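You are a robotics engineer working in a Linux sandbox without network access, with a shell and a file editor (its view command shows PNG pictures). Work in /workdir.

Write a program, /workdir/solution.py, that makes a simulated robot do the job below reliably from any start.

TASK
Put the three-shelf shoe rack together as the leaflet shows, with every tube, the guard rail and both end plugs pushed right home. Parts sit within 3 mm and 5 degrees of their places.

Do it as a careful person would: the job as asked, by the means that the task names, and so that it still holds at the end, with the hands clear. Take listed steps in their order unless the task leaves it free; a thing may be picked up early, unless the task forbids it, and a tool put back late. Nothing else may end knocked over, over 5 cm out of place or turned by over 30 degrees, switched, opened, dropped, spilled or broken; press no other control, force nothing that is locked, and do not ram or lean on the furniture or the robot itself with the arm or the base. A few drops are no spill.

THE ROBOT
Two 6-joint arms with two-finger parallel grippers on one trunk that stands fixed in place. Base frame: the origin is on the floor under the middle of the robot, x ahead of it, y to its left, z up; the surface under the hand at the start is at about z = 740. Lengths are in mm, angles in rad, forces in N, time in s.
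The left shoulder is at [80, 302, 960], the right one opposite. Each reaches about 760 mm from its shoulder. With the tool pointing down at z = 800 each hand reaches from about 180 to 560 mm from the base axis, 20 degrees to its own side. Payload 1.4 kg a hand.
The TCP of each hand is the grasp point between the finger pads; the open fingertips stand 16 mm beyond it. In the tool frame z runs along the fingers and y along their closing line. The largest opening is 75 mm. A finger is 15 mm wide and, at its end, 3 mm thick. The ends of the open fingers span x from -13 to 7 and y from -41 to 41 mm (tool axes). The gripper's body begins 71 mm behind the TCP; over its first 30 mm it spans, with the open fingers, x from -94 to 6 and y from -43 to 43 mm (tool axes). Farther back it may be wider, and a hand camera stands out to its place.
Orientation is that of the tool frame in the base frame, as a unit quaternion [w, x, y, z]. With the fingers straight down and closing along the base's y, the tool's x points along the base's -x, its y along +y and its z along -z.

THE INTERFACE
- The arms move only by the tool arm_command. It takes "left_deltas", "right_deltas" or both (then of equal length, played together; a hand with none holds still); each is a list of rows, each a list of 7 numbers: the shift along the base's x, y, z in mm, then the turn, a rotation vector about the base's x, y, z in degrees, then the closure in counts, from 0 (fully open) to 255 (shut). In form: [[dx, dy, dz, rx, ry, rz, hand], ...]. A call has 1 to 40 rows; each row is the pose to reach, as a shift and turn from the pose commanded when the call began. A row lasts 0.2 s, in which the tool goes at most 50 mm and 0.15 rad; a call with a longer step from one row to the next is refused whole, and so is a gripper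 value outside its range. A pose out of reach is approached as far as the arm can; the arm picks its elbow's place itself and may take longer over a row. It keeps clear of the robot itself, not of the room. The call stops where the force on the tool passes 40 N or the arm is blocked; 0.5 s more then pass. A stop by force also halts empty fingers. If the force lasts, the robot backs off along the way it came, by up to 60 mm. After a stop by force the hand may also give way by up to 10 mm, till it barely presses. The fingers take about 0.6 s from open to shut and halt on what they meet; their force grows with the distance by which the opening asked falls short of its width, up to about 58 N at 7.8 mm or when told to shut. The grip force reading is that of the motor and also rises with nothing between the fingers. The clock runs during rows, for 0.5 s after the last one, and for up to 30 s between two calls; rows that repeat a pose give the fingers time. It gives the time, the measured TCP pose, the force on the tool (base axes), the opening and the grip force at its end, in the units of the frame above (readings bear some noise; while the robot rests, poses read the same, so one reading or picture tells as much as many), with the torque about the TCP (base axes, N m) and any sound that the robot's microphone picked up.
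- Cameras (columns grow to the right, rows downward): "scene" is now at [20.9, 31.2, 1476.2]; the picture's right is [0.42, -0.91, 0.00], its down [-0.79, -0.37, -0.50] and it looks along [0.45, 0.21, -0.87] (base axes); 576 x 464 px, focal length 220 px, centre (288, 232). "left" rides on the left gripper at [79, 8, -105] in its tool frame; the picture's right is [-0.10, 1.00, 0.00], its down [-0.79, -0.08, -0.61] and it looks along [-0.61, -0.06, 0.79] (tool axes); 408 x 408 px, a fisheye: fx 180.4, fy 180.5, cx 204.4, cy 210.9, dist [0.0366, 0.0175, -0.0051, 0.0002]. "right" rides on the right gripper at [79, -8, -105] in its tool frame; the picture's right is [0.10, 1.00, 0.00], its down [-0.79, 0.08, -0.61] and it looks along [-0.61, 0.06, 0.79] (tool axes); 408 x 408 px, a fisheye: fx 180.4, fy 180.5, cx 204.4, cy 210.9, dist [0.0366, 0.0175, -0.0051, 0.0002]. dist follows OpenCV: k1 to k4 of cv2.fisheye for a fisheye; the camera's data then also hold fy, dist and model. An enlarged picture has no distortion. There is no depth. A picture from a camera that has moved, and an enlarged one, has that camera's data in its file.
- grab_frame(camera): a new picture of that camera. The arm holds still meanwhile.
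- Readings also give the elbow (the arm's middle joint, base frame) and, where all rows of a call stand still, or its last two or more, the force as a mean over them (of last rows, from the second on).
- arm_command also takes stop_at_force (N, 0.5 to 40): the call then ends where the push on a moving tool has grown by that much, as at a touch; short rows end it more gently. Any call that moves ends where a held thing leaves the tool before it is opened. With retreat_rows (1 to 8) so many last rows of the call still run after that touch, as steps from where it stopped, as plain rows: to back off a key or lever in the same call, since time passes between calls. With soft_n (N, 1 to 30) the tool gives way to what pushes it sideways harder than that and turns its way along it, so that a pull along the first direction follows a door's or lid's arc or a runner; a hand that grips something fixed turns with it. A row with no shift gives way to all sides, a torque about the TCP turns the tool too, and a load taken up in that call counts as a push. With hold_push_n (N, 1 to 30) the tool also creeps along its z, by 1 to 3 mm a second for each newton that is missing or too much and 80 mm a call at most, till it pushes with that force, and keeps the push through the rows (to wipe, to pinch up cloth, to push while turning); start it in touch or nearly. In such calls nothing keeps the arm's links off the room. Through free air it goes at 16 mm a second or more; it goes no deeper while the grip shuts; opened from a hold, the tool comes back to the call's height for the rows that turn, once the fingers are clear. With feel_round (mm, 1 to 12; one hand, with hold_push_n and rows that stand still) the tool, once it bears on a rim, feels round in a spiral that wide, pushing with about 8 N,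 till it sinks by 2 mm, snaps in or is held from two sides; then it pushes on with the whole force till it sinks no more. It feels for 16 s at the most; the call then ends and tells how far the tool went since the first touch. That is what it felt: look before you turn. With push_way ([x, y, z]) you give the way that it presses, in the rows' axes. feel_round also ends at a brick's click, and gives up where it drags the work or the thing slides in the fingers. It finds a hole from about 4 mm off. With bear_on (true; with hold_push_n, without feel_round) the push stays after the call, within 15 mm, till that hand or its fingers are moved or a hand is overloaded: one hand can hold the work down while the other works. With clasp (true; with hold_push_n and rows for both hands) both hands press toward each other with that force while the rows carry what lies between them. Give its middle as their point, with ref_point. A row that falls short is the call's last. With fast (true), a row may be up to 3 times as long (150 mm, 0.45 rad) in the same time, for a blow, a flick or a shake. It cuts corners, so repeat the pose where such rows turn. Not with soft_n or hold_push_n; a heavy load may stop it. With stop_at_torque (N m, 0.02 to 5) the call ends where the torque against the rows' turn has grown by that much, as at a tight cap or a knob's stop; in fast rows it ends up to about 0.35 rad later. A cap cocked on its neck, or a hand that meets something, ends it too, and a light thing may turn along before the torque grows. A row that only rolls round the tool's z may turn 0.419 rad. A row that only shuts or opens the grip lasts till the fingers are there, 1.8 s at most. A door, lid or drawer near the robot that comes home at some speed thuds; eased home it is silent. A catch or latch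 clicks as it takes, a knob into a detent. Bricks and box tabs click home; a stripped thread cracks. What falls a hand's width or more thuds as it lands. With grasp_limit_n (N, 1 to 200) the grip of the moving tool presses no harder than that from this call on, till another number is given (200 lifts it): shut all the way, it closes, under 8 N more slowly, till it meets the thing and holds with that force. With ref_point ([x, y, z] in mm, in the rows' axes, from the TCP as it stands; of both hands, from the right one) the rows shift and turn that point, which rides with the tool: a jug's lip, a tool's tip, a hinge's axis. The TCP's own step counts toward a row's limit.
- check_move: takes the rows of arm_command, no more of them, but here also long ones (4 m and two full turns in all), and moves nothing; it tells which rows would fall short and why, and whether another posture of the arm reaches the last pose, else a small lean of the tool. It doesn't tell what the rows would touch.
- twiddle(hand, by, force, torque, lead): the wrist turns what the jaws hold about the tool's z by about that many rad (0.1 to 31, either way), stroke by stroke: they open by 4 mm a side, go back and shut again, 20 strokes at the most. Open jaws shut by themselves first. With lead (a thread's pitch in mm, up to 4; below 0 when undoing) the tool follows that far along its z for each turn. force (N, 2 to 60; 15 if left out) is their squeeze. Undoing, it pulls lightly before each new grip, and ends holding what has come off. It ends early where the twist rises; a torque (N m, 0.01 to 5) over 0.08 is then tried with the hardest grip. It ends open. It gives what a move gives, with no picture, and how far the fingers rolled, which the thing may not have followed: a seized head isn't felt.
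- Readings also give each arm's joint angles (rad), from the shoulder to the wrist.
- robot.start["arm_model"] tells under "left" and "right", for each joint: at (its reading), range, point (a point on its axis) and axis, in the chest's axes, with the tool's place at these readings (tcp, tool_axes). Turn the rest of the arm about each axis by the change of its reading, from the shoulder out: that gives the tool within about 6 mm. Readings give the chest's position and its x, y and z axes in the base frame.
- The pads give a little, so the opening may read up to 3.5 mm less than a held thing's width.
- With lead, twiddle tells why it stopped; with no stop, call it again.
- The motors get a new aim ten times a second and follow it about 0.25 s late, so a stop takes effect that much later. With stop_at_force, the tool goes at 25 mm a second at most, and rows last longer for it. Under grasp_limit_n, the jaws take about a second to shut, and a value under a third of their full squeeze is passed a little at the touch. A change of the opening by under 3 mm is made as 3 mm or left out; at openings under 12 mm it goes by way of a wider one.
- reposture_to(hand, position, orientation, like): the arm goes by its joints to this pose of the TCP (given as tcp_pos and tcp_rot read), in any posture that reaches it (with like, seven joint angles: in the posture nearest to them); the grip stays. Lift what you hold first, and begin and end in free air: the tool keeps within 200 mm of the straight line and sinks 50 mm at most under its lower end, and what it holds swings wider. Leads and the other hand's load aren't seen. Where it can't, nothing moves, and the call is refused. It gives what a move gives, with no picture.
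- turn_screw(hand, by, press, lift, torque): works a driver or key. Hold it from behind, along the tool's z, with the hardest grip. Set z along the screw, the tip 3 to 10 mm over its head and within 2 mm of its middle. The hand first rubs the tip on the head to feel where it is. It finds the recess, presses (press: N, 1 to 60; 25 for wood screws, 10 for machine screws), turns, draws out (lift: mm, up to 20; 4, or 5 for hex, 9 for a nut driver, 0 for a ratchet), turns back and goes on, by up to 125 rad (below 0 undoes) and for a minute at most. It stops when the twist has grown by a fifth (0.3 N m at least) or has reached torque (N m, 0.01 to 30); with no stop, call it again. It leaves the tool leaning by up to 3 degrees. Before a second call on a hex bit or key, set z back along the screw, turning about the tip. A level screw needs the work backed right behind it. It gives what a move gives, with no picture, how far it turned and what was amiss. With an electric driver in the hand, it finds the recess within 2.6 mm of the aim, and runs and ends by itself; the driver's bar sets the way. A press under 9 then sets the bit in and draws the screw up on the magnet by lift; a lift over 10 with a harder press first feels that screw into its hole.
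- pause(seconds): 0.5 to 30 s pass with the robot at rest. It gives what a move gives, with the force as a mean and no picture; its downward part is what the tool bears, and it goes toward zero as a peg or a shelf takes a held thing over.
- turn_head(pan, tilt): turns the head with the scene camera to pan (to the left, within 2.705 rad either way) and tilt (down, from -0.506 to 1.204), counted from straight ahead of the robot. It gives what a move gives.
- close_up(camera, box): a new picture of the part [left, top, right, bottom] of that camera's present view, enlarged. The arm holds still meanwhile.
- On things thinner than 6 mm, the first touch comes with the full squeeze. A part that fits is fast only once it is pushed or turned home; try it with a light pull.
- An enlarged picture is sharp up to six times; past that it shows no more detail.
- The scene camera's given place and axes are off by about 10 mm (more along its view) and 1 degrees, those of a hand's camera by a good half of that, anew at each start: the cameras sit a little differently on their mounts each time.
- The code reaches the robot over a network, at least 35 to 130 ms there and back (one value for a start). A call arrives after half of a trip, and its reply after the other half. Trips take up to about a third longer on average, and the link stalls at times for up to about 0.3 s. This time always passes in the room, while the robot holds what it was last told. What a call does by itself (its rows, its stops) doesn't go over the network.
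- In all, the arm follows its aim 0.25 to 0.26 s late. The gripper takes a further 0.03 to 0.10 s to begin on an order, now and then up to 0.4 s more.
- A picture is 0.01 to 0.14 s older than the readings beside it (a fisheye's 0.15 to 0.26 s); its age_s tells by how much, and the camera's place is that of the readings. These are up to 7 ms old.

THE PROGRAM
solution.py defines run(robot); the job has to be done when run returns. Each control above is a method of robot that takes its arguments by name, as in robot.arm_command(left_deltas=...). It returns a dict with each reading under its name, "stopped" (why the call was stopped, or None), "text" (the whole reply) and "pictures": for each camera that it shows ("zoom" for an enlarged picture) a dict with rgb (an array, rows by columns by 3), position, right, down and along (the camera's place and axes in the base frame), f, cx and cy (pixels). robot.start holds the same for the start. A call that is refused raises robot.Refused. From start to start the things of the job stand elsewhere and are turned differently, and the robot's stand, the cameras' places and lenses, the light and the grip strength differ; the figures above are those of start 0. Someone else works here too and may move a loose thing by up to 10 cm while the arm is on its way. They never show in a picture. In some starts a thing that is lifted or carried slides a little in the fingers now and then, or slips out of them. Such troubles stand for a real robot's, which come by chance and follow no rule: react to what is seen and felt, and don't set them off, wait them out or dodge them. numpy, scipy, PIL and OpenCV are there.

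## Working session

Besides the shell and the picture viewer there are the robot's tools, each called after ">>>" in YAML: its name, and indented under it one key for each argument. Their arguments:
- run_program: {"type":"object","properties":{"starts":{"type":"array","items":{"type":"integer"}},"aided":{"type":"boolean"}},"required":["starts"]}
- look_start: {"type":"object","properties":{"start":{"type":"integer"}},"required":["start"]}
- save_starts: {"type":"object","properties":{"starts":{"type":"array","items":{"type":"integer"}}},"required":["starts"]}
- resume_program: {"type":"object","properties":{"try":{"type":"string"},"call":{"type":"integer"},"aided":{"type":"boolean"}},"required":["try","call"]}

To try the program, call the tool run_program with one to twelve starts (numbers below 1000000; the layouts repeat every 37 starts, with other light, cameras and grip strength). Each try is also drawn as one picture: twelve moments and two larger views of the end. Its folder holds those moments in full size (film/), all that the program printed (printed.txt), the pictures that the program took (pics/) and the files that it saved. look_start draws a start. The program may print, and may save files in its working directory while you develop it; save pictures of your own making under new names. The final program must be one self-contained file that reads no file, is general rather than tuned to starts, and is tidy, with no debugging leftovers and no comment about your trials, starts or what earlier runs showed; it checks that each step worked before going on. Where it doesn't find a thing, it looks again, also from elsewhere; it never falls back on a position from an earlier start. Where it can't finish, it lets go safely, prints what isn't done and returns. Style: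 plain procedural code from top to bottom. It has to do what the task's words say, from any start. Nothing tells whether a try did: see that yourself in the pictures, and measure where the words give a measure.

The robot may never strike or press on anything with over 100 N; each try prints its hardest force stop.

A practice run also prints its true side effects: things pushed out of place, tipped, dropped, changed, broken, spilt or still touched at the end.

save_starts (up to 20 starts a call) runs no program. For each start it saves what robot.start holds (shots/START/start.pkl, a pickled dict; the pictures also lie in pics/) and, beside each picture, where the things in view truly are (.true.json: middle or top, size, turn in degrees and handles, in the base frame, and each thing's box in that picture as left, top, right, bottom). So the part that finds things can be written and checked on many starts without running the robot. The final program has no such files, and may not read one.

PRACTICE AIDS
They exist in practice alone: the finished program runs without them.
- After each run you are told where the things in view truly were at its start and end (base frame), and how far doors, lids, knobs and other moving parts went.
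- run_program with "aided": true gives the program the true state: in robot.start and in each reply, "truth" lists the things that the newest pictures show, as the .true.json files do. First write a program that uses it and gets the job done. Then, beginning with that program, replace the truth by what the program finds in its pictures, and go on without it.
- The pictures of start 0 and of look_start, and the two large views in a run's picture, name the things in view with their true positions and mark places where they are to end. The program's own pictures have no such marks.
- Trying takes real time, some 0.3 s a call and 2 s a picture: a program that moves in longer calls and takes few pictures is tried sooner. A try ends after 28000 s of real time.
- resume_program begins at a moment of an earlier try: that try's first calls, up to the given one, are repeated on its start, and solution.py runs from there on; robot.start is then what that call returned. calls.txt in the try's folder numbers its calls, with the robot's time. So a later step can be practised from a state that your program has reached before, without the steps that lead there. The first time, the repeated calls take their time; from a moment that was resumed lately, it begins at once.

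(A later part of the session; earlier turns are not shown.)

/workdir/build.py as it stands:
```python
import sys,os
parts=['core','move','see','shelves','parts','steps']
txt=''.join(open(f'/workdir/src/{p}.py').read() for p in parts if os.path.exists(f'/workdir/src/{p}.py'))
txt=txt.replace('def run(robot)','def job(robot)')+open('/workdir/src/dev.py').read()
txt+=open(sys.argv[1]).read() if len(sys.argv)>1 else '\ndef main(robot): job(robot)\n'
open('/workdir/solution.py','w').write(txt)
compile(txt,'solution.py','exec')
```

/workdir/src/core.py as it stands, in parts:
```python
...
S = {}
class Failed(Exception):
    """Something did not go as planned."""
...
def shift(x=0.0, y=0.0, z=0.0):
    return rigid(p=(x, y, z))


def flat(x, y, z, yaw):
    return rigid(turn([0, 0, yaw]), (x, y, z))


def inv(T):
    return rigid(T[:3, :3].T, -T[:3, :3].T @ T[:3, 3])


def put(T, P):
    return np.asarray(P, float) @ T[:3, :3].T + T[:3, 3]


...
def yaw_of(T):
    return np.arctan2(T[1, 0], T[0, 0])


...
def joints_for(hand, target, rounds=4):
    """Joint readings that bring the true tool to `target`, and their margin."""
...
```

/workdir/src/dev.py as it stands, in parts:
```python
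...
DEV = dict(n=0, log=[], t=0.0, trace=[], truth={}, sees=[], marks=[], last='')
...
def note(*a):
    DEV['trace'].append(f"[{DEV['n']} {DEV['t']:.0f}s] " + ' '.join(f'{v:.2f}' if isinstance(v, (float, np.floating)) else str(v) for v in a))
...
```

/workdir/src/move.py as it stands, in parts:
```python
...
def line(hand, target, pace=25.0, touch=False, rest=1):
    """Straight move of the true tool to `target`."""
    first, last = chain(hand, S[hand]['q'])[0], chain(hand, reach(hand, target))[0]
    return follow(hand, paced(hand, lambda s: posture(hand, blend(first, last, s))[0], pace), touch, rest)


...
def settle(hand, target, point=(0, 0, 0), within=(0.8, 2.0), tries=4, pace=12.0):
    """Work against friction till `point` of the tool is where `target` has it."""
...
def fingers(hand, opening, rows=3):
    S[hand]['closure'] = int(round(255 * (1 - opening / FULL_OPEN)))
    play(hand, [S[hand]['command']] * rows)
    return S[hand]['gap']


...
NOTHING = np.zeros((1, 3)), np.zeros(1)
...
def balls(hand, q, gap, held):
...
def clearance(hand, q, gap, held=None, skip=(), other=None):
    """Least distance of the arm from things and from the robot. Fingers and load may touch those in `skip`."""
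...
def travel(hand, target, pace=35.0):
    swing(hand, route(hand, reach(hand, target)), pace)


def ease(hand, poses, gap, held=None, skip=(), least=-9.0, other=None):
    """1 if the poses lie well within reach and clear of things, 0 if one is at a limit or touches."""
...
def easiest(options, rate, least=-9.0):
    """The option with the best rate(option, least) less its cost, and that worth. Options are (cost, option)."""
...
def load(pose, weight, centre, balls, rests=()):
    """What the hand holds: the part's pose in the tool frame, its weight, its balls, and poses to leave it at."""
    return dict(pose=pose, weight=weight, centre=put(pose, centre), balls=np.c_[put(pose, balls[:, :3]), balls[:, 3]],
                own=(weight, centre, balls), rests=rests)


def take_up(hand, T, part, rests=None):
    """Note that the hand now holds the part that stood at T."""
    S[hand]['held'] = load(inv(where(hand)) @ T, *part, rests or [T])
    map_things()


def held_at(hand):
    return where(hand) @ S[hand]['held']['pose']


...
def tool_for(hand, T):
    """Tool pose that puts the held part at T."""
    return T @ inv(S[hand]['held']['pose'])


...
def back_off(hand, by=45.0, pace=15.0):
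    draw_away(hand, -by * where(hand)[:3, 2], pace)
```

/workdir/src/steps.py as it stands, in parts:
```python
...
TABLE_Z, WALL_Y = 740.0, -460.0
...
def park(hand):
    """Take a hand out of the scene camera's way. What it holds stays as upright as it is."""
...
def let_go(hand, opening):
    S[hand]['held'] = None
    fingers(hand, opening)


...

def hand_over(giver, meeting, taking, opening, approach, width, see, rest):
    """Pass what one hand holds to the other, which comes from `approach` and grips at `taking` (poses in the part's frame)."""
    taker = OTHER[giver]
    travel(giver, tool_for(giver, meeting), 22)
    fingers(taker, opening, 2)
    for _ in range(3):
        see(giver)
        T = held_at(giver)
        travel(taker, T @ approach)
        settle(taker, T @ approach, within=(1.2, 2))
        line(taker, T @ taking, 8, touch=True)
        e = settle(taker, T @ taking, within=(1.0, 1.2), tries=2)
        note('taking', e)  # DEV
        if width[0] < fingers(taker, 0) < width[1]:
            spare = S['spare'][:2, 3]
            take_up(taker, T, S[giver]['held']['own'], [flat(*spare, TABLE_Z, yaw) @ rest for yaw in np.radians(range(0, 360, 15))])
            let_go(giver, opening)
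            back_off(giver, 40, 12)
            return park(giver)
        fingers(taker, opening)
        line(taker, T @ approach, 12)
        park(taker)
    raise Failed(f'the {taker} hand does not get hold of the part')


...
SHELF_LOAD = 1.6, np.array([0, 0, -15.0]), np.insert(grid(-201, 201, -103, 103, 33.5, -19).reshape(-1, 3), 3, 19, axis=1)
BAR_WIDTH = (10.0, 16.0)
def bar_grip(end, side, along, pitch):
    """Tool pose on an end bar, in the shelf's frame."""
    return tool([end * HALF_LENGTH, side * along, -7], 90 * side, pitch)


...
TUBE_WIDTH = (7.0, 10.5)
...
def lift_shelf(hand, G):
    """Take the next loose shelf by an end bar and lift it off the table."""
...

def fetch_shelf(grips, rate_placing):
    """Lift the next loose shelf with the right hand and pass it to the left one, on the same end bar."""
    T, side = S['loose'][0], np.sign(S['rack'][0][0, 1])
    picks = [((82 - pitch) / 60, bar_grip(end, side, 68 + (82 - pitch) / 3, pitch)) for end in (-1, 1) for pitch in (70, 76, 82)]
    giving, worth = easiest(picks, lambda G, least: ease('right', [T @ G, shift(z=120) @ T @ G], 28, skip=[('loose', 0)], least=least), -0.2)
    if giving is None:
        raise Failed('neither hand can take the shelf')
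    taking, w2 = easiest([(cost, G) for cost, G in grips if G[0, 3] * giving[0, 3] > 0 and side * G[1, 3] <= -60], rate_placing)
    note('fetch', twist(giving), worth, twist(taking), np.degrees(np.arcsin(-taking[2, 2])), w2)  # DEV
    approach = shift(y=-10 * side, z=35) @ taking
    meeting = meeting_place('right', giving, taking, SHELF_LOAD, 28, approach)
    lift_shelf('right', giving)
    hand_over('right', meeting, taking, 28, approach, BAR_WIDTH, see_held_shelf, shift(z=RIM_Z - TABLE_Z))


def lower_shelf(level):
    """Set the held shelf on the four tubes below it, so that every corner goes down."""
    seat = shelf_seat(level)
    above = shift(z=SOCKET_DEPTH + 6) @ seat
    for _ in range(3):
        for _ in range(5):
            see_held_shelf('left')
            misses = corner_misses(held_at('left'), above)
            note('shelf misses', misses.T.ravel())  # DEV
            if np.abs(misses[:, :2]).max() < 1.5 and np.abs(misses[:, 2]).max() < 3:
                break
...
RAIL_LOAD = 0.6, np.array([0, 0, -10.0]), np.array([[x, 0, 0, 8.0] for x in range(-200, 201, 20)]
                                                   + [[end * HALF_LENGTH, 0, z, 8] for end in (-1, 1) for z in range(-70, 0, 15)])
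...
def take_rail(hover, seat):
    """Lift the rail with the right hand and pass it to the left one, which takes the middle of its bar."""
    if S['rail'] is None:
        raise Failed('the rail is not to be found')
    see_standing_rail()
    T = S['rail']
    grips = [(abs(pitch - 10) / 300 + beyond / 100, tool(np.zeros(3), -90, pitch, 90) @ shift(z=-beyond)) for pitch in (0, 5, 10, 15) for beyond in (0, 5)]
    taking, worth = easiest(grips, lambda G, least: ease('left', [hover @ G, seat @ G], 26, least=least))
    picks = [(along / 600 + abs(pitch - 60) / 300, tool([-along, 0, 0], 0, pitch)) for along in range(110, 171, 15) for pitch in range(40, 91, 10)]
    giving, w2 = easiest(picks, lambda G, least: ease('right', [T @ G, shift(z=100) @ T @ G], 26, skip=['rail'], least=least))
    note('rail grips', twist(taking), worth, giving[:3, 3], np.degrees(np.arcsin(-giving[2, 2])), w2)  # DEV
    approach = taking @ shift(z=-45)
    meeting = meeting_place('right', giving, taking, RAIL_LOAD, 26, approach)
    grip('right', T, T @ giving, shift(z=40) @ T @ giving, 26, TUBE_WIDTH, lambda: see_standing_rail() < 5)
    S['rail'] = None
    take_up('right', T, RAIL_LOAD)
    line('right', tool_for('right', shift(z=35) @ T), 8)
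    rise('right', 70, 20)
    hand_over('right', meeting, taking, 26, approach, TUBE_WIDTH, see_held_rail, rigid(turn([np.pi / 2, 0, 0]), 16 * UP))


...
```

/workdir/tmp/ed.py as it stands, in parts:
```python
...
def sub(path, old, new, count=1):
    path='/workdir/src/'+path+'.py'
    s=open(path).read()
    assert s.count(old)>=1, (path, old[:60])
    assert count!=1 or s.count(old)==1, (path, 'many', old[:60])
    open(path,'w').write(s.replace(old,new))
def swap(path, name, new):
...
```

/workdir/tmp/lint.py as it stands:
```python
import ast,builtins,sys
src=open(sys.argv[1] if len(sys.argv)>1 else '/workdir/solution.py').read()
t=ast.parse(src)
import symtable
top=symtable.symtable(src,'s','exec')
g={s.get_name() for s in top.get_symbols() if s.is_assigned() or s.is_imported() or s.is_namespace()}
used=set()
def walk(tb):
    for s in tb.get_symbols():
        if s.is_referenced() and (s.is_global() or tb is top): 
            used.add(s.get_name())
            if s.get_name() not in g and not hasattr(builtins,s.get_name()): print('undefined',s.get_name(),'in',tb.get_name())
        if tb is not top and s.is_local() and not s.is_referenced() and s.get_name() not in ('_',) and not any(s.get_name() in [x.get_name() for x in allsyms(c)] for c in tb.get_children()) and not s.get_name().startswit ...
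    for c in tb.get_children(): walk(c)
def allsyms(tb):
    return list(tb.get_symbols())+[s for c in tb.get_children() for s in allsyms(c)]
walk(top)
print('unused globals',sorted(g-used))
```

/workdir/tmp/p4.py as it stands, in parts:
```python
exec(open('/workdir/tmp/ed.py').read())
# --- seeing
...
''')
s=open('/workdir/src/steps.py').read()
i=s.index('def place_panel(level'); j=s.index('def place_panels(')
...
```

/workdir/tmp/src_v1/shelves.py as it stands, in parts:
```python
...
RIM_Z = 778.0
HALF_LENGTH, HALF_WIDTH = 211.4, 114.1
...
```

```bash
cd /workdir; cat src/parts.py; cat tmp/f13.py; cat tmp/f11.py
```

```text
# ---------------------------------------------------------------- rods
# Tubes, sleeves, the rail and the plugs are seen by their outlines. An outline
# mark is (picture, point of the part, pixel where it shows, normal of the edge in
# mm per pixel). A belief is a part's pose and its covariance, in the part's axes.

def edge_strength(colours, along):
    """Colour gradients of a sampled strip, across (columns) and along it, after smoothing along it."""
    smooth = cv2.GaussianBlur(np.sqrt(colours + 8), (0, 0), sigmaX=0.7, sigmaY=along)
    return np.gradient(smooth, axis=1), np.gradient(smooth, axis=0)


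def nearness(k):
    """Weights for k steps to either side of where a thing is expected."""
    return 1 - 0.3 * np.linspace(-1, 1, 2 * k + 1) ** 2


def rod_sides(picture, T, A, B, radius, reach, tilt=None, slack=0.05):
    """Marks on both sides of a rod whose axis runs from A to B in the frame T (camera-from-part), and a score."""
    A, B, eye_at = np.array(A, float), np.array(B, float), inv(T)[:3, 3]
    side = unit(np.cross(B - A, A - eye_at))
    spacing = max(0.6 * np.linalg.norm((A + B) / 2 - eye_at) / picture['f'], reach / 70)
    k, w = int(reach / spacing), radius / spacing
    m = int((reach if tilt is None else tilt) / spacing) + 1
    n = k + m + int(w) + 4
    colours, inside = sample(picture, put(T, np.linspace(A, B, 96)[:, None] + np.arange(-n, n + 1)[:, None] * spacing * side))
    rows = np.flatnonzero(inside[:, n])
    if len(rows) < 30:
        return [], 0.0
    across, along = (np.linalg.norm(g, axis=2)[rows] for g in edge_strength(colours, 0.8))
    along *= spacing / (np.linalg.norm(B - A) / 95)
    strength = (np.log1p(across / 0.05) * across ** 2 / (across ** 2 + 6 * along ** 2 + 1e-6) * inside[rows]).astype(np.float32)
    size = strength.shape[::-1]
    profile = np.array([cv2.warpAffine(strength, np.float32([[1, 2 * s / size[1], -s], [0, 1, 0]]), size,
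                                       flags=cv2.INTER_LINEAR | cv2.WARP_INVERSE_MAP).mean(0) for s in range(-m - 2, m + 3)])
    ridge = (profile - cv2.GaussianBlur(profile, (0, 0), sigmaX=4, sigmaY=0.1) * 0.5).clip(0)
    loose = max(1, int(round(slack * w)))
    best = cv2.dilate(ridge, np.ones((3, 2 * loose + 1), np.uint8))
    columns = np.arange(n - k, n + k + 1)
    pair = np.sqrt(best[2:-2, columns - int(round(w))] * best[2:-2, columns + int(round(w))])
    j, i = np.unravel_index((pair * nearness(m)[:, None] * nearness(k)).argmax(), pair.shape)
    ends = A + (B - A) * rows[[0, -1], None] / 95
    marks = []
    for sign in (-1, 1):
        column = columns[i] + sign * int(round(w))
        u = peak(np.pad(profile[j:j + 5, column - loose - 1:column + loose + 2], 1, 'edge') - 1e-3 * np.pad(np.zeros((5, 2 * loose + 3)), 1, constant_values=1))[0]
        offset, slope = u[0] + column - loose - 2 - n, u[1] + j - m - 3
        seen = pixels(picture, put(T, ends + np.outer(offset + slope * np.array([-1, 1]), side) * spacing))
        normal = unit((seen[1] - seen[0])[::-1] * [1, -1])
        size = (pixels(picture, put(T, ends + side)) - pixels(picture, put(T, ends))) @ normal
        marks += [(picture, end + sign * radius * side, pixel, normal / s) for end, pixel, s in zip(ends, seen, size)]
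    return marks, pair[j, i]


def rod_end(picture, T, end, outward, radius, reach, plain):
    """Mark on the outline of a rod's flat end, and a score. A plain rod ends at the first clear edge."""
    end, outward, eye_at = np.array(end, float), unit(outward), inv(T)[:3, 3]
    view = unit(end - eye_at)
    side = unit(np.cross(outward, view))
    bulge = np.cross(outward, side) * np.copysign(1, view @ outward)
    spacing = 0.6 * np.linalg.norm(end - eye_at) / picture['f'] / np.linalg.norm(np.cross(outward, view))
    angles = np.arcsin(np.linspace(-0.75, 0.75, 15))
    arc = end + radius * (np.outer(np.sin(angles), side) + np.outer(np.cos(angles), bulge))
    k = int(reach / spacing) + 1
    colours, inside = sample(picture, put(T, arc[:, None] + np.arange(-k, k + 1)[:, None] * spacing * outward))
    profile = (np.log1p(np.linalg.norm(edge_strength(colours, 0.5)[0], axis=2) / 0.05) * inside).mean(0)
    if plain:
        clear = (profile[:-1] > 1.35) & (np.diff(profile) < 0)
        profile[clear.argmax() + 2:] *= 1 - clear.any()
    u, score = peak(np.outer([0.5, 1, 0.5], profile * nearness(k)))
    seen = pixels(picture, put(T, arc[7] + np.outer([u[0] - k, u[0] - k + 1], outward) * spacing))
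    return [(picture, arc[7], seen[0], unit(seen[1] - seen[0]) * put(T, end)[2] / picture['f'] * abs(put(T, view + eye_at)[2]))], score


def take_marks(belief, marks, tolerance=0.3):
    """Work marks into a belief, unless they are at odds with it."""
    T, prior = belief['T'], belief['cov']
    x, information, left = fit(lambda x: np.array([(pixels(picture, put(picture['from'] @ T @ nudge(x), point)) - seen) @ normal
                                                   for picture, point, seen, normal in marks]), prior, tolerance)
    surprise = x @ np.linalg.solve(prior, x) + left @ left / tolerance ** 2
    DEV['marks'].append((DEV['n'], [(m[0].get('n'), m[2]) for m in marks]))  # DEV
    DEV['last'] = f'{surprise:.0f}'  # DEV
    if surprise > 20:
        return False
    belief.update(T=T @ nudge(x), cov=np.linalg.inv(information + np.linalg.inv(prior)))
    return True


def point_doubt(belief, point):
    """Covariance of a point of the part, in the part's axes."""
    J = np.c_[np.eye(3), np.cross(np.eye(3), point).T]
    return J @ belief['cov'] @ J.T


def unhidden(picture, points, skip):
    """Which points of the table frame are hidden neither by things nor by an arm."""
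    towards = inv(picture['from'])[:3, 3] - points
    length = np.minimum(np.linalg.norm(towards, axis=1, keepdims=True) - 25, 400)
    along = points[:, None] + (towards / np.linalg.norm(towards, axis=1, keepdims=True) * length)[:, None] * np.linspace(0.04, 1, 60)[:, None]
    free = distances(along.reshape(-1, 3))[[name not in skip and name != 'board' for name in S['boxes']]].min(0, initial=99) > 1
    for hand in {'left', 'right'} - {picture['eye']}:
        centres, radii = balls(hand, S[hand]['q'], S[hand]['gap'], None)
        free &= (np.linalg.norm(along.reshape(-1, 1, 3) - centres, axis=2) > radii + 3).all(1)
    return free.reshape(len(points), -1).all(1)


def see_sides(belief, picture, A, B, radius, skip=(), tolerance=0.3):
    points = np.linspace(A, B, 16)
    points = points[unhidden(picture, put(belief['T'], points), skip)] if picture else points[:0]
    if len(points) < 5:
        return False
    T, A, B = picture['from'] @ belief['T'], points[0], points[-1]
    side = unit(np.cross(B - A, A - inv(T)[:3, 3]))
    reach = 1.5 + 3 * np.sqrt(max(side @ point_doubt(belief, p) @ side for p in (A, B)))
    lever = np.cross((B - A) / 2, side)
    marks, score = rod_sides(picture, T, A, B, radius, reach, 0.7 + 3 * np.sqrt(lever @ belief['cov'][3:, 3:] @ lever))
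    DEV['last'] = '-'  # DEV
    used = score > 0.7 and take_marks(belief, marks, tolerance)
    DEV['sees'].append(f"{picture['eye']} sides {score:.1f} s{DEV['last']}{'' if used else ' NO'}")  # DEV
    return used


def see_end(belief, picture, end, outward, radius, skip=(), plain=False):
    if not picture or not unhidden(picture, put(belief['T'], [end + 5 * np.asarray(outward)]), skip)[0]:
        return False
    T = picture['from'] @ belief['T']
    view = unit(end - inv(T)[:3, 3])
    normal = (outward - view * (view @ outward)) / (1 - (view @ outward) ** 2)
    marks, score = rod_end(picture, T, end, outward, radius, 1.5 + 3 * np.sqrt(normal @ point_doubt(belief, end) @ normal), plain)
    DEV['last'] = '-'  # DEV
    used = score > 1.0 and take_marks(belief, marks)
    DEV['sees'].append(f"{picture['eye']} end {score:.1f} s{DEV['last']}{'' if used else ' NO'}")  # DEV
    return used


def see_mouth(belief, picture, centre, kind, skip=()):
    """Work a round opening that faces up the part's z into a belief."""
    if not picture or not unhidden(picture, put(belief['T'], [centre + 3 * UP]), skip)[0]:
        return False
    radius, wall, outer, least = kind
    T = picture['from'] @ belief['T']
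    view = unit(centre - inv(T)[:3, 3])
    onto = (np.eye(3) - np.outer(view, UP) / view[2])[:2]
    reach = 2 + 3 * np.sqrt(np.linalg.eigvalsh(onto @ point_doubt(belief, centre) @ onto.T).max())
    seen, score = find_ring(picture, T, centre, min(reach, 40), radius, wall, outer)
    marks = [(picture, np.array(centre, float), pixels(picture, put(T, seen)), normal * put(T, seen)[2] / picture['f']) for normal in np.eye(2)]
    DEV['last'] = '-'  # DEV
    used = score > least and take_marks(belief, marks)
    DEV['sees'].append(f"{picture['eye']} mouth {score:.2f} s{DEV['last']}{'' if used else ' NO'}")  # DEV
    return used


def carried(cov, X):
    """A pose covariance in the axes of one frame, as it is in the frame X (given in the first)."""
    R, p = inv(X)[:3, :3], inv(X)[:3, 3]
    A = np.block([[R, np.cross(p, R.T).T], [np.zeros((3, 3)), R]])
    return A @ cov @ A.T


def held_belief(hand, mm, degrees):
    """Belief about the held part, which may have shifted and turned in the fingers by so much (tool axes)."""
    return dict(T=held_at(hand), cov=carried(spread(mm, degrees), S[hand]['held']['pose']))


def add_arm_doubt(belief, hand):
    """Widen a belief that rests on a hand's camera by how well that camera's place is known."""
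    H = camera_slopes(hand)
    belief['cov'] = belief['cov'] + carried(3 * H @ S[hand]['cov'] @ H.T, eye(hand) @ belief['T'])


def sight_mouth(hand, picture, point, kind):
    """Let the arm learn from an opening whose place is known."""
    seen, score = find_ring(picture, picture['from'], point, 7, *kind[:3]) if picture else (point, 0)
    DEV['sees'].append(f"sight {score:.2f} {seen - point}")  # DEV
    if score > kind[3]:
        learn_point(hand, picture, point, seen)
    return score > kind[3]


def openings(picture, z, radius, wall, outer, least):
    """Dark round openings that lie level at height z, as (place, score), best first."""
    height, width = picture['rgb'].shape[:2]
    plane = picture['from'] @ shift(z=z)
    corners = on_plane(picture, plane, np.array([[0, 0], [width, 0], [0, height], [width, height]], float))
    centre, reach = (corners.min(0) + corners.max(0)) / 2, min(np.ptp(corners, axis=0).max() / 2, 300)
    scores = ring_scores(picture, plane, centre, reach, radius, wall, 0.8, outer)
    best = np.argwhere((scores == cv2.dilate(scores, np.ones((11, 11), np.uint8))) & (scores > least))
    found = [(centre + [*(u[::-1] - len(scores) // 2) * 0.8, z], scores[tuple(u)]) for u in best]
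    return sorted(found, key=lambda f: -f[1])


def blueness(picture, P):
    """Share of some points of the table frame that show the blue of the cloth."""
    colours, inside = sample(picture, put(picture['from'], np.reshape(P, (1, -1, 3))))
    return np.mean(inside & (colours[..., 2] + 4 > 1.45 * (colours[..., 0] + 4)))


def distinct(found, apart):
    """The best of every cluster of (place, score, ...), best first."""
    kept = []
    for one in sorted(found, key=lambda f: -f[1]):
        if all(np.linalg.norm(one[0] - other[0]) > apart for other in kept):
            kept.append(one)
    return kept


# ---------------------------------------------------------------- the loose parts
# A tube's frame lies at its top. A panel's lies in the middle of its upper edge
# and the rail's in the middle of its bar, with x along them. All have z up.

BOARD_Z = 751.0
TUBE_LENGTH, TUBE_RADIUS = 165.0, 5.0
PANEL_HEIGHT, SLEEVE_RADIUS = 122.0, 8.0
RAIL_HEIGHT = 75.5
PLUG_TOP, PLUG_RADIUS, PLUG_HEAD, PLUG_LENGTH = 778.0, 8.0, 11.0, 25.0
# Round openings: radius and width of the rim, weight of its outer edge, least score.
SOCKET_MOUTH, TUBE_MOUTH, SLEEVE_MOUTH = (6.8, 1.9, 0.25, 0.6), (5.4, 2.4, 0, 0.7), (7.0, 2.2, 0.15, 0.5)


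def tube_score(picture, top, opening):
    """How well a dark opening, a shaft below it and that shaft's plain colour make a standing tube."""
    T = picture['from'] @ shift(*top)
    neck = rod_sides(picture, T, [0, 0, -8], [0, 0, -30], TUBE_RADIUS, 1.5, 0.6)[1]
    shaft = rod_sides(picture, T, [0, 0, -8], [0, 0, -135], TUBE_RADIUS, 4, 3.5)[1]
    colours = sample(picture, put(T, np.linspace([0, 0, -10], [0, 0, -130], 60)[None]))[0]
    busy = np.linalg.norm(np.diff(np.sqrt(colours[0] + 8), axis=0), axis=1).mean()
    return opening + 0.25 * min(neck, shaft, 1.4) - 0.5 * busy - blueness(picture, top + grid(-2, 2, -2, 2, 2))


def find_tubes(pictures, count, allowed):
    found = [(top, tube_score(picture, top, score)) for picture in pictures
             for top, score in openings(picture, BOARD_Z + TUBE_LENGTH, *TUBE_MOUTH)[:30] if allowed(top)]
    found = distinct(found, 25)
    note('tubes', np.array([f[1] for f in found[:count + 2]]))  # DEV
    return [shift(*top) for top, score in found[:count] if score > 1.03]


def find_panels(pictures, count):
    mouths = distinct([(p, score, picture) for picture in pictures
                       for p, score in openings(picture, BOARD_Z + PANEL_HEIGHT, *SLEEVE_MOUTH)
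                       if blueness(picture, p + grid(-4, 4, -4, 4, 2)) > 0.8], 12)
    found = []
    for (near, _, _), (far, _, _) in itertools.permutations(mouths[:14], 2):
        if abs(np.linalg.norm(far - near) - 2 * HALF_WIDTH) < 7 and far[1] > near[1]:
            edge = np.linspace(near, far, 60)[4:-4]
            score = max(blueness(p, edge) * rod_sides(p, p['from'], edge[0], edge[-1], 1.5, 1.5, 1.0)[1] for p in pictures)
            found.append(((near + far) / 2, score, np.arctan2(*(far - near)[1::-1])))
    note('panels', np.array([f[1] for f in distinct(found, 10)[:count + 2]]))  # DEV
    return [flat(*middle, yaw) for middle, score, yaw in distinct(found, 10)[:count] if score > 1.0]


def find_bar(pictures, x_range, y):
    """Rough pose of the rail's bar where it passes y; its place along itself is not found here."""
    found = []
    for picture in pictures:
        for x in np.arange(*x_range, 20):
            T = flat(x, y, BOARD_Z + RAIL_HEIGHT + 2, np.pi / 2)
            marks, score = rod_sides(picture, picture['from'] @ T, [-150, 0, 0], [150, 0, 0], TUBE_RADIUS, 12, 12)
            if marks and marks[1][1][0] - marks[0][1][0] > 150:
                belief = dict(T=T, cov=spread([0.01, 20, 0.01], [0.01, 0.01, 5]))
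                take_marks(belief, marks)
                T = belief['T']
                found.append((score * (1 - blueness(picture, put(T, grid(-100, 100, -3, 3, 3)))) ** 2, T))
    score, T = max(found, key=lambda f: f[0], default=(0, None))
    note('bar', score, None if T is None else twist(T))  # DEV
    return T if score > 1.0 else None


def blackness(picture, centre):
    """How much darker and greyer than the wood round it a plug's head at this place would be."""
    ring = np.array([[np.cos(a), np.sin(a), 0] for a in np.arange(16) * np.pi / 8])
    colours = np.log(sample(picture, put(picture['from'], centre + np.array([3 * ring, 6 * ring, 14 * ring])))[0] + 10)
    warmth = 1.5 * colours[..., 0] - colours[..., 2]
    return np.median(warmth[2]) - np.median(warmth[:2])


def find_plugs(pictures, bounds, count):
    x0, x1, y0, y1 = bounds
    found = distinct([(p, score + blackness(picture, p)) for picture in pictures
                      for p, score in openings(picture, PLUG_TOP - 7, 11.0, 4.5, 0, 0.6)[:40] if x0 < p[0] < x1 and y0 < p[1] < y1], 20)
    note('plugs', np.array([[*f[0][:2], f[1]] for f in found[:count + 2]]).ravel())  # DEV
    return [shift(*p + 7 * UP) for p, score in found[:count] if score > 1.5]


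def see_plug(belief, picture, skip):
    """Work the outline of a plug's head into a belief."""
    seen = see_sides(belief, picture, -2 * UP, (1 - PLUG_HEAD) * UP, PLUG_RADIUS, skip)
    return see_end(belief, picture, -PLUG_HEAD * UP, -UP, PLUG_RADIUS, skip) and seen


def see_plug_tip(belief, picture):
    """Work the rounded dark tip of a plug's stem into a belief."""
    if not picture:
        return False
    T, centre = picture['from'] @ belief['T'], (4 - PLUG_LENGTH) * UP
    view = unit(centre - inv(T)[:3, 3])
    side = unit(np.cross(UP, view))
    across = rigid(np.c_[np.cross(side, view), side, view], centre)
    reach = 2 + 3 * np.sqrt(np.linalg.eigvalsh(across[:3, :2].T @ point_doubt(belief, centre) @ across[:3, :2]).max())
    seen, score = find_ring(picture, T @ across, np.zeros(3), reach, 5.5, 1.1, 0, 0.66)
    marks = [(picture, centre, pixels(picture, put(T @ across, seen)), normal * put(T, centre)[2] / picture['f']) for normal in np.eye(2)]
    DEV['last'] = '-'  # DEV
    used = score > 0.6 and take_marks(belief, marks, 0.4)
    DEV['sees'].append(f"{picture['eye']} tip {score:.2f} {seen[:2]} s{DEV['last']}{'' if used else ' NO'}")  # DEV
    return used
src=open('/workdir/tmp/f11.py').read()
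src=src.replace("class Done","""
_mp=meeting_place
def meeting_place(giver,giving,taking,part,opening,approach):
    T=_mp(giver,giving,taking,part,opening,approach)
    L=load(inv(giving),*part)
    for P in (T@giving,T@giving@shift(z=-40)):
        q,m=joints_for(giver,P,2); note('| giver',round(m/.12,2),round(clearance(giver,q,opening,L,['other arm'],NOTHING)/18,2),S['nearest'])
    other=balls(giver,joints_for(giver,T@giving,2)[0],opening,None)
    for P in (T@taking,T@approach):
        q,m=joints_for('left',P,2); note('| taker',round(m/.12,2),round(clearance('left',q,opening,other=other)/18,2),S['nearest'])
    return T
class Done""")
exec(src)
# plans of all steps in four layouts (x shift against start 7)
exec(open('/workdir/o2.py').read())
import time
class Done(Exception): pass
def stop(*a): raise Done
lift_shelf=grip=stop
def see_rack(): return 0
def see_loose_shelf(n): return 0
def see_standing_rail(): return 0
what=sys.argv[1]
for dx in [int(a) for a in sys.argv[2:]] or (50,0,-50,-100):
    load_state('041_start42/ready.pkl'); DEV['trace']=[]
    for h,hd in (('left',80),('right',0)): S[h]['q']=reach(h,radial(h,hd,270,1060,55))
    for kind in ('panels','tubes','loose','rack'): S[kind]=[shift(x=dx)@T for T in S[kind]]
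    S['rail']=shift(x=dx)@S['rail']; S['board']=np.array(S['board'])+[dx,dx,0,0]; S['work']=np.array(S['work'])+[dx,dx,0,0]
    pl=base_place()
    if pl is not None: S['rack']=[pl]
    map_things(); print('layout',dx,S['rack'][0][:2,3])
    def attempt(tag,f,*a):
        t=time.time(); DEV['trace']=[]; r=None
        try: r=f(*a)
        except Failed as e: note('FAILED',e)
        except Done: pass
        if tag in what: print('  ',tag,round(time.time()-t,1),*[l[7:] for l in DEV['trace']])
        return r
    for level in (0,1):
        for k in [k for end in ends_from_right(level) for k in end_sockets(level, end)[::-1]]:
            r=attempt('t',plan_tube,level,k) if 't' in what else None
            del S['tubes'][r[0] if r else int(np.argmax([T[1,3] for T in S['tubes']]))]; S['posts'].append((level,k)); map_things()
        for end in ends_from_right(level):
            r=attempt('p',plan_panel,panel_seat(level,end)) if 'p' in what else None
            del S['panels'][r[0] if r else 0]; S['walls'].append((level,end)); map_things()
        seat=shelf_seat(level+1)
        if 's' in what: attempt('s',take_shelf,shift(z=SOCKET_DEPTH+30)@seat,seat)
        S['rack'].append(seat); del S['loose'][0]; map_things()
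    seat=rail_seat(far_sockets())
    if 'r' in what: attempt('r',take_rail,shift(z=34)@seat,seat)
    S['rail']=None; S['guard']=seat; map_things()
    if 'g' in what:
      for y in (180,260):
        for end in ends_from_right(2): attempt('g',plan_plug,shift(*put(S['true'],[309+dx,y,778])),socket(2,end_sockets(2,end)[0]))
```

```bash
cd /workdir; time python3 tmp/f13.py s 50 0 -50; nproc
```

```text
layout 50 [633.26 291.89]
   s 1.5 shelf grip [-211.4   -10.     -7.     -1.73    1.73    0.77] 42.00 0.49
   s 3.1 fetch [-211.4    68.     -7.     -2.15    2.15    0.15] 0.83 [-211.4   -60.     -7.     -1.55    1.55    0.95] 27.00 0.88 meeting [240. -20. 940.] 5.00 -0.16 | giver 1.51 0.36 ('room', np.int64(43)) | giver -0.00 0.33 ('room', np.int64(43)) | taker 3.61 0.91 ('pole', np.int64(16)) | taker 3.57 0.36 ('pole', np.int64(16))
layout 0 [583.26 291.89]
   s 1.5 shelf grip [-211.4   -10.     -7.     -1.83    1.83    0.65] 51.00 0.84
   s 3.3 fetch [-211.4    68.     -7.     -2.15    2.15    0.15] 0.83 [-211.4   -60.     -7.     -1.62    1.62    0.88] 33.00 0.90 meeting [240. -20. 940.] 5.00 -0.16 | giver 1.51 0.36 ('room', np.int64(43)) | giver -0.00 0.33 ('room', np.int64(43)) | taker 4.52 1.28 ('other arm', np.int64(30)) | taker 4.32 1.13 ('pole', np.int64(16))
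layout -50 [552.06 291.89]
   s 0.8 shelf grip [-211.4   -10.     -7.     -1.86    1.86    0.6 ] 54.00 0.90
   s 3.4 fetch [-211.4    68.     -7.     -2.15    2.15    0.15] 0.84 [-211.4   -60.     -7.     -1.66    1.66    0.84] 36.00 0.91 meeting [240. -20. 940.] 5.00 -0.16 | giver 1.51 0.27 (('post', 1, 2), np.int64(10)) | giver -0.00 0.33 ('room', np.int64(43)) | taker 4.98 1.00 ('other arm', np.int64(14)) | taker 4.23 1.37 ('other arm', np.int64(30))
2
real	0m14.322s
user	0m14.115s
sys	0m0.128s
```

```bash
cd /workdir; cat > tmp/f14.py <<'EOF'
src=open('/workdir/tmp/f11.py').read()
src=src.replace("class Done","""
def fetch_shelf(grips, rate_placing):
    T, side = S['loose'][0], np.sign(S['rack'][0][0, 1])
    for pitch in (64,70,76,82):
      giving=bar_grip(-1, side, 68 + (82 - pitch) / 3, pitch)
      w=ease('right', [T @ giving, shift(z=120) @ T @ giving], 28, skip=[('loose', 0)])
      for lim in (-60,-70):
        taking, w2 = easiest([(cost, G) for cost, G in grips if G[0, 3] * giving[0, 3] > 0 and side * G[1, 3] <= lim], rate_placing)
        approach = shift(y=-10 * side, z=35) @ taking
        note('\\n     pitch',pitch,'pick',w,'taking',taking[1,3],np.degrees(np.arcsin(-taking[2, 2])),w2)
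        try: meeting_place('right', giving, taking, SHELF_LOAD, 28, approach)
        except Failed: pass
    raise Done
_mp=meeting_place
def meeting_place(giver,giving,taking,part,opening,approach):
    T=_mp(giver,giving,taking,part,opening,approach)
    L=load(inv(giving),*part)
    for P in (T@giving,T@giving@shift(z=-40)):
        q,m=joints_for(giver,P,2); note('| g',round(m/.12,2),round(clearance(giver,q,opening,L,['other arm'],NOTHING)/18,2),*S['nearest'])
    other=balls(giver,joints_for(giver,T@giving,2)[0],opening,None)
    for P in (T@taking,T@approach):
        q,m=joints_for('left',P,2); note('| t',round(m/.12,2),round(clearance('left',q,opening,other=other)/18,2),*S['nearest'])
    return T
class Done""")
exec(src)
EOF
time python3 tmp/f14.py s 50 -50 | cut -c1-250; python3 - <<'EOF'
import pickle
s,n=pickle.load(open('/workdir/runs/041_start42/ready.pkl','rb'))
print(s['right']['range'], s['right']['lengths'], s['right']['point'])
EOF
```

```text
layout 50 [633.26 291.89]
   s 1.4 shelf grip [-211.4   -10.     -7.     -1.73    1.73    0.77] 42.00 0.49
   s 19.0 
     pitch 64 pick 0.92 taking -60.00 27.00 0.88 meeting [280.   0. 980.] -10.00 0.14 | g 2.50 0.41 room 121 | g 1.18 0.58 room 121 | t 5.38 0.40 other arm 30 | t 5.21 0.18 other arm 27 
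     pitch 64 pick 0.92 taking -70.00 27.00 0.86 meeting [280.  20. 940.] -10.00 0.48 | g 2.94 1.42 room 121 | g 2.19 1.59 room 121 | t 5.45 0.91 other arm 30 | t 5.34 0.56 other arm 26 
     pitch 70 pick 0.89 taking -60.00 27.00 0.88 meeting [280.  20. 940.] -10.00 0.56 | g 2.22 1.52 room 121 | g 1.06 1.25 room 121 | t 5.45 0.64 other arm 30 | t 5.34 0.84 other arm 27 
     pitch 70 pick 0.89 taking -70.00 27.00 0.86 meeting [280.  20. 940.] -10.00 0.75 | g 1.80 1.42 room 121 | g 0.83 1.55 room 121 | t 5.45 1.16 other arm 30 | t 5.34 1.26 other arm 27 
     pitch 76 pick 0.86 taking -60.00 27.00 0.88 meeting [280.   0. 940.] -10.00 0.28 | g 1.80 0.41 room 121 | g 0.34 0.50 room 121 | t 5.37 1.11 other arm 30 | t 5.20 1.48 other arm 28 
     pitch 76 pick 0.86 taking -70.00 27.00 0.86 meeting [240.   0. 940.] 5.00 0.21 | g 2.04 1.51 room 43 | g 0.65 1.47 room 43 | t 3.63 0.91 pole 16 | t 3.58 0.36 pole 16 
     pitch 82 pick 0.83 taking -60.00 27.00 0.88 meeting [240. -20. 940.] 5.00 -0.16 | g 1.51 0.36 room 43 | g -0.00 0.33 room 43 | t 3.61 0.91 pole 16 | t 3.57 0.36 pole 16 
     pitch 82 pick 0.83 taking -70.00 27.00 0.86 meeting [240.   0. 940.] -10.00 -0.06 | g 1.52 0.31 room 121 | g 0.03 0.27 own 42 | t 4.63 1.00 pole 16 | t 4.48 0.45 pole 16
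layout -50 [552.06 291.89]
   s 0.7 shelf grip [-211.4   -10.     -7.     -1.86    1.86    0.6 ] 54.00 0.90
   s 20.3 
     pitch 64 pick 0.93 taking -60.00 36.00 0.91 meeting [280.   0. 980.] -10.00 -0.12 | g 2.50 0.41 room 121 | g 1.18 0.58 room 121 | t 6.54 -0.08 other arm 30 | t 6.40 0.08 other arm 27 
     pitch 64 pick 0.93 taking -70.00 39.00 0.90 meeting [280.   0. 980.] -10.00 0.16 | g 2.34 0.31 room 121 | g 1.04 0.48 room 121 | t 6.93 0.20 other arm 30 | t 6.80 0.51 other arm 27 
     pitch 70 pick 0.89 taking -60.00 36.00 0.91 meeting [320.   0. 940.] -10.00 0.01 | g 1.05 0.41 room 121 | g 0.19 0.54 room 121 | t 7.14 0.05 other arm 30 | t 7.01 0.63 other arm 28 
     pitch 70 pick 0.89 taking -70.00 39.00 0.90 meeting [280.  20. 940.] -10.00 0.27 | g 1.80 0.37 ('post', 1, 2) 10 | g 0.83 1.55 room 121 | t 6.93 0.35 other arm 30 | t 6.93 1.07 other arm 28 
     pitch 76 pick 0.86 taking -60.00 36.00 0.91 meeting [280.   0. 940.] -10.00 0.28 | g 1.80 0.41 room 121 | g 0.34 0.50 room 121 | t 6.53 0.48 other arm 30 | t 6.40 1.15 other arm 30 
     pitch 76 pick 0.86 taking -70.00 39.00 0.90 meeting [240. -20. 940.] 5.00 0.20 | g 2.54 0.40 room 43 | g 1.26 0.36 room 43 | t 5.44 0.77 other arm 30 | t 4.13 1.26 other arm 10 
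     pitch 82 pick 0.84 taking -60.00 36.00 0.91 meeting [240. -20. 940.] 5.00 -0.16 | g 1.51 0.27 ('post', 1, 2) 10 | g -0.00 0.33 room 43 | t 4.98 1.00 other arm 14 | t 4.23 1.37 other arm 30 
     pitch 82 pick 0.84 taking -70.00 39.00 0.90 meeting [240.   0. 940.] -10.00 -0.06 | g 1.52 0.31 room 121 | g 0.03 0.27 own 42 | t 6.36 1.25 other arm 14 | t 6.24 1.69 other arm 30
[[-2.58309  3.01942]
 [-1.53589  2.05949]
 [ 0.03491  3.05433]
 [-1.53589  1.53589]
 [ 0.03491  3.10669]
 [-2.05949  2.05949]] (np.float64(263.98702619636435), np.float64(252.25330523107127), np.float64(73.94866055552453), np.float64(166.36488815061125), np.float64(43.969373232675025), np.float64(19.983242980057064), np.float64(0.2402718297676023), np.float64(1.0)) [[  59.9 -300.   919.2]
 [  71.6 -283.8  960.1]
 [ 166.9 -152.9 1168.6]
 [ 312.4   47.3 1217.4]
 [ 335.6   79.2 1143.4]
 [ 312.4   47.1 1108.1]]
real	0m42.083s
user	0m41.690s
sys	0m0.099s
```

```bash
cd /workdir; grep -h "fetch\|meeting\|taking" runs/03[5-9]*/trace.txt runs/04*/trace.txt | cut -c1-170; grep -n "picks = " src_bak_04*/steps.py | grep bar_grip
```

```text
[394 621s] fetch [-211.4    78.     -7.     -2.08    2.08    0.27] 0.87 [-211.4   -60.     -7.     -1.64    1.64    0.86] 35.00 0.91
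[394 621s] meeting [240. -20. 980.] -10.00 0.76
[411 666s] taking [-0.55  0.85 -1.7 ]
[434 708s] meeting [ 360.  -20. 1020.] -10.00 0.96
[453 751s] taking [-0.11 -0.11  1.72]
[434 0s] meeting [ 360.  -20. 1020.] -10.00 0.96
[451 749s] taking [ 0.12 -0.32  1.09]
[434 0s] meeting [ 360.  -20. 1020.] -10.00 0.96
[453 751s] taking [-0.13 -0.8   1.12]
[423 650s] fetch [-211.4    78.     -7.     -2.08    2.08    0.27] 0.85 [-211.4   -60.     -7.     -1.64    1.64    0.86] 35.00 0.91
[423 650s] meeting [280. -60. 980.] -10.00 0.79
[446 677s] fetch [-211.4    78.     -7.     -2.08    2.08    0.27] 0.85 [-211.4   -60.     -7.     -1.64    1.64    0.86] 35.00 0.91
[446 677s] meeting [280. -60. 980.] -10.00 0.79
[465 726s] taking [ 0.3  -0.    1.71]
[484 767s] meeting [ 360.  -20. 1020.] -10.00 0.96
[502 807s] taking [-0.09 -0.71  0.85]
[389 608s] fetch [-211.4    78.     -7.     -2.08    2.08    0.27] 0.85 [-211.4   -60.     -7.     -1.58    1.58    0.91] 30.00 0.89
[389 608s] meeting [ 240. -100.  980.] -25.00 0.83
[409 659s] taking [ 0.27  0.   -0.88]
[428 693s] meeting [ 360.  -20. 1020.] -10.00 0.96
[447 734s] taking [ 0.01 -0.22 -0.19]
[403 645s] fetch [-211.4    78.     -7.     -2.08    2.08    0.27] 0.87 [-211.4   -60.     -7.     -1.52    1.52    0.97] 25.00 0.88
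[403 645s] meeting [ 280. -100.  980.] -10.00 0.91
[427 671s] fetch [-211.4    78.     -7.     -2.08    2.08    0.27] 0.87 [-211.4   -60.     -7.     -1.52    1.52    0.97] 25.00 0.88
[427 671s] meeting [ 280. -100.  980.] -10.00 0.91
[450 698s] fetch [-211.4    78.     -7.     -2.08    2.08    0.27] 0.87 [-211.4   -60.     -7.     -1.52    1.52    0.97] 25.00 0.88
[450 698s] meeting [ 280. -100.  980.] -10.00 0.91
[471 723s] fetch [-211.4    78.     -7.     -2.08    2.08    0.27] 0.87 [-211.4   -60.     -7.     -1.52    1.52    0.97] 25.00 0.88
[471 723s] meeting [ 280. -100.  980.] -10.00 0.91
[493 749s] fetch [-211.4    78.     -7.     -2.08    2.08    0.27] 0.87 [-211.4   -60.     -7.     -1.52    1.52    0.97] 25.00 0.88
[493 749s] meeting [ 280. -100.  980.] -10.00 0.91
[515 775s] fetch [-211.4    78.     -7.     -2.08    2.08    0.27] 0.87 [-211.4   -60.     -7.     -1.52    1.52    0.97] 25.00 0.88
[515 775s] meeting [ 280. -100.  980.] -10.00 0.91
src_bak_040/steps.py:594:    picks = [(abs(pitch - 80) / 300, bar_grip(end, side, 78, pitch)) for end in (-1, 1) for pitch in (75, 80, 85)]
src_bak_041/steps.py:698:    picks = [(abs(pitch - 80) / 300, bar_grip(end, side, 78, pitch)) for end in (-1, 1) for pitch in (75, 80, 85)]
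```

```bash
cd /workdir; cat tmp/ed.py; cat > tmp/p5.py <<'EOF'
exec(open('/workdir/tmp/ed.py').read())
F='src/steps.py'
swap(F,'meeting_place','''def meeting_place(giving, taking, approach, part, opening, least):
    """Pose of a part at which the right hand can offer it and the left one take it, coming from `approach`, and its worth."""
    held = load(inv(giving), *part)

    def rate(T, least):
        worth = ease('right', [T @ giving, T @ giving @ shift(z=-40)], opening, held, ['other arm'], least, NOTHING)
        if worth > least:
            other = balls('right', joints_for('right', T @ giving, 2)[0], opening, None)
            worth = min(worth, ease('left', [T @ taking, T @ approach], opening, least=least, other=other))
        return worth

    heading = np.arctan2(taking[1, 2], taking[0, 2])
    options = [(abs(yaw + 10) / 300 + abs(y) / 1500 + abs(z - 1000) / 1500 + abs(x - 320) / 1500,
                flat(x, y, z, np.radians(yaw) - heading) @ shift(*-taking[:3, 3]))
               for x in range(240, 441, 20) for y in range(-60, 101, 20) for z in (920, 940, 980, 1020, 1060) for yaw in (-55, -40, -25, -10, -3, 5, 20)]
    return easiest(options, rate, least)


def plan_hand_over(givings, takings, part, opening):
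    """The best of some grips of the right hand and of the left one (each with its approach), and where they meet."""
    best, least = None, -0.2
    for giving, (taking, approach) in itertools.product(givings, takings):
        meeting, least = meeting_place(giving, taking, approach, part, opening, least)
        if meeting is not None:
            best = giving, (meeting, taking, approach)
    if best is None:
        raise Failed('the hands find no place to meet')
    note('meeting', best[0][:3, 3], best[1][1][:3, 3], (best[1][0] @ best[1][1])[:3, 3], np.degrees(yaw_of(best[1][0])), least)  # DEV
    return best
''')
swap(F,'hand_over','''def hand_over(meeting, taking, approach, opening, width, see, rest):
    """Pass what the right hand holds to the left one, which comes from `approach` and grips at `taking` (in the part's frame)."""
    travel('right', tool_for('right', meeting), 22)
    fingers('left', opening, 2)
    for _ in range(3):
        see('right')
        T = held_at('right')
        travel('left', T @ approach)
        settle('left', T @ approach, within=(1.2, 2))
        line('left', T @ taking, 8, touch=True)
        e = settle('left', T @ taking, within=(1.0, 1.2), tries=2)
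        note('taking', e)  # DEV
        if width[0] < fingers('left', 0) < width[1]:
            spare = S['spare'][:2, 3]
            take_up('left', T, S['right']['held']['own'], [flat(*spare, TABLE_Z, yaw) @ rest for yaw in np.radians(range(0, 360, 15))])
            let_go('right', opening)
            back_off('right', 40, 12)
            return park('right')
        fingers('left', opening)
        line('left', T @ approach, 12)
        park('left')
    raise Failed('the left hand does not get hold of the part')
''')
swap(F,'fetch_shelf','''def fetch_shelf(grips, rate_placing):
    """Lift the next loose shelf with the right hand and pass it to the left one, on the same end bar."""
    T, side = S['loose'][0], np.sign(S['rack'][0][0, 1])
    end = min((-1, 1), key=lambda end: np.linalg.norm(put(T, [end * HALF_LENGTH, 0, 0]) - S['right']['point'][0]))
    givings = [G for G in (bar_grip(end, side, 72, 70), bar_grip(end, side, 70, 76))
               if ease('right', [T @ G, shift(z=120) @ T @ G], 28, skip=[('loose', 0)]) > -0.1]
    if not givings:
        raise Failed('neither hand can take the shelf')
    takings = [easiest([(cost, G) for cost, G in grips if G[0, 3] * end > 0 and side * G[1, 3] == along], rate_placing, 0)[0] for along in (-70, -60)]
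    giving, plan = plan_hand_over(givings, [(G, shift(y=-10 * side, z=35) @ G) for G in takings if G is not None], SHELF_LOAD, 28)
    lift_shelf('right', giving)
    hand_over(*plan, 28, BAR_WIDTH, see_held_shelf, shift(z=RIM_Z - TABLE_Z))
''')
sub(F,'''    approach = taking @ shift(z=-45)
    meeting = meeting_place('right', giving, taking, RAIL_LOAD, 26, approach)
''','''    giving, plan = plan_hand_over([giving], [(taking, taking @ shift(z=-45))], RAIL_LOAD, 26)
''')
sub(F,"hand_over('right', meeting, taking, 26, approach, TUBE_WIDTH, see_held_rail,","hand_over(*plan, 26, TUBE_WIDTH, see_held_rail,")
EOF
python3 tmp/p5.py; python3 build.py; python3 tmp/lint.py | head; time python3 tmp/f11.py sr 50 0 -50 | cut -c1-250
```

```text
import re
def sub(path, old, new, count=1):
    path='/workdir/src/'+path+'.py'
    s=open(path).read()
    assert s.count(old)>=1, (path, old[:60])
    assert count!=1 or s.count(old)==1, (path, 'many', old[:60])
    open(path,'w').write(s.replace(old,new))
def swap(path, name, new):
    path='/workdir/src/'+path+'.py'
    L=open(path).read().split('\n')
    i=[k for k,l in enumerate(L) if l.startswith('def '+name+'(')]
    assert len(i)==1, name
    i=i[0]; j=i+1
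    while j<len(L) and (not L[j] or L[j][0]==' '): j+=1
    tail=L[j:]
    body=new.strip('\n').split('\n')+(['',''] if tail else ['']) if new.strip() else []
    open(path,'w').write('\n'.join(L[:i]+body+tail))
unused local axes in own_weight
unused local centres in own_weight
unused local weights in own_weight
unused local hand in paced
unused local path in paced
unused local skip in clearance
unused local inward in detours
unused local skip in in_sight
unused local way in draw_away
unused local x in lambda
layout 50 [633.26 291.89]
   s 1.6 shelf grip [-211.4   -10.     -7.     -1.73    1.73    0.77] 42.00 0.49
   s 3.3 fetch [-211.4    68.     -7.     -2.15    2.15    0.15] 0.83 [-211.4   -60.     -7.     -1.55    1.55    0.95] 27.00 0.88 meeting [240. -20. 940.] 5.00 -0.16
   r 0.2 rail grips [0.   0.   0.   1.57 0.   0.  ] 0.63 [-125.    0.    0.] 50.00 0.76 meeting [360.   0. 980.] -10.00 0.96
layout 0 [583.26 291.89]
   s 1.5 shelf grip [-211.4   -10.     -7.     -1.83    1.83    0.65] 51.00 0.84
   s 3.4 fetch [-211.4    68.     -7.     -2.15    2.15    0.15] 0.83 [-211.4   -60.     -7.     -1.62    1.62    0.88] 33.00 0.90 meeting [240. -20. 940.] 5.00 -0.16
   r 0.2 rail grips [0.   0.   0.   1.75 0.   0.  ] 1.00 [-140.    0.    0.] 60.00 0.77 meeting [360.   0. 980.] -10.00 0.96
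layout -50 [552.06 291.89]
   s 0.8 shelf grip [-211.4   -10.     -7.     -1.86    1.86    0.6 ] 54.00 0.90
   s 3.5 fetch [-211.4    68.     -7.     -2.15    2.15    0.15] 0.84 [-211.4   -60.     -7.     -1.66    1.66    0.84] 36.00 0.91 meeting [240. -20. 940.] 5.00 -0.16
   r 0.2 rail grips [0.   0.   0.   1.75 0.   0.  ] 1.00 [-125.    0.    0.] 60.00 0.79 meeting [360.   0. 980.] -10.00 0.96Traceback (most recent call last):
  File "/workdir/tmp/p5.py", line 3, in <module>
    swap(F,'meeting_place','''def meeting_place(giving, taking, approach, part, opening, least):
    ~~~~^^^^^^^^^^^^^^^^^^^^^^^^^^^^^^^^^^^^^^^^^^^^^^^^^^^^^^^^^^^^^^^^^^^^^^^^^^^^^^^^^^^^^^^^
        """Pose of a part at which the right hand can offer it and the left one take it, coming from `approach`, and its worth."""
        ^^^^^^^^^^^^^^^^^^^^^^^^^^^^^^^^^^^^^^^^^^^^^^^^^^^^^^^^^^^^^^^^^^^^^^^^^^^^^^^^^^^^^^^^^^^^^^^^^^^^^^^^^^^^^^^^^^^^^^^^^^
    ...<26 lines>...
        return best
        ^^^^^^^^^^^
    ''')
    ^^^^
  File "<string>", line 10, in swap
FileNotFoundError: [Errno 2] No such file or directory: '/workdir/src/src/steps.py.py'

real	0m15.423s
user	0m14.982s
sys	0m0.164s
```

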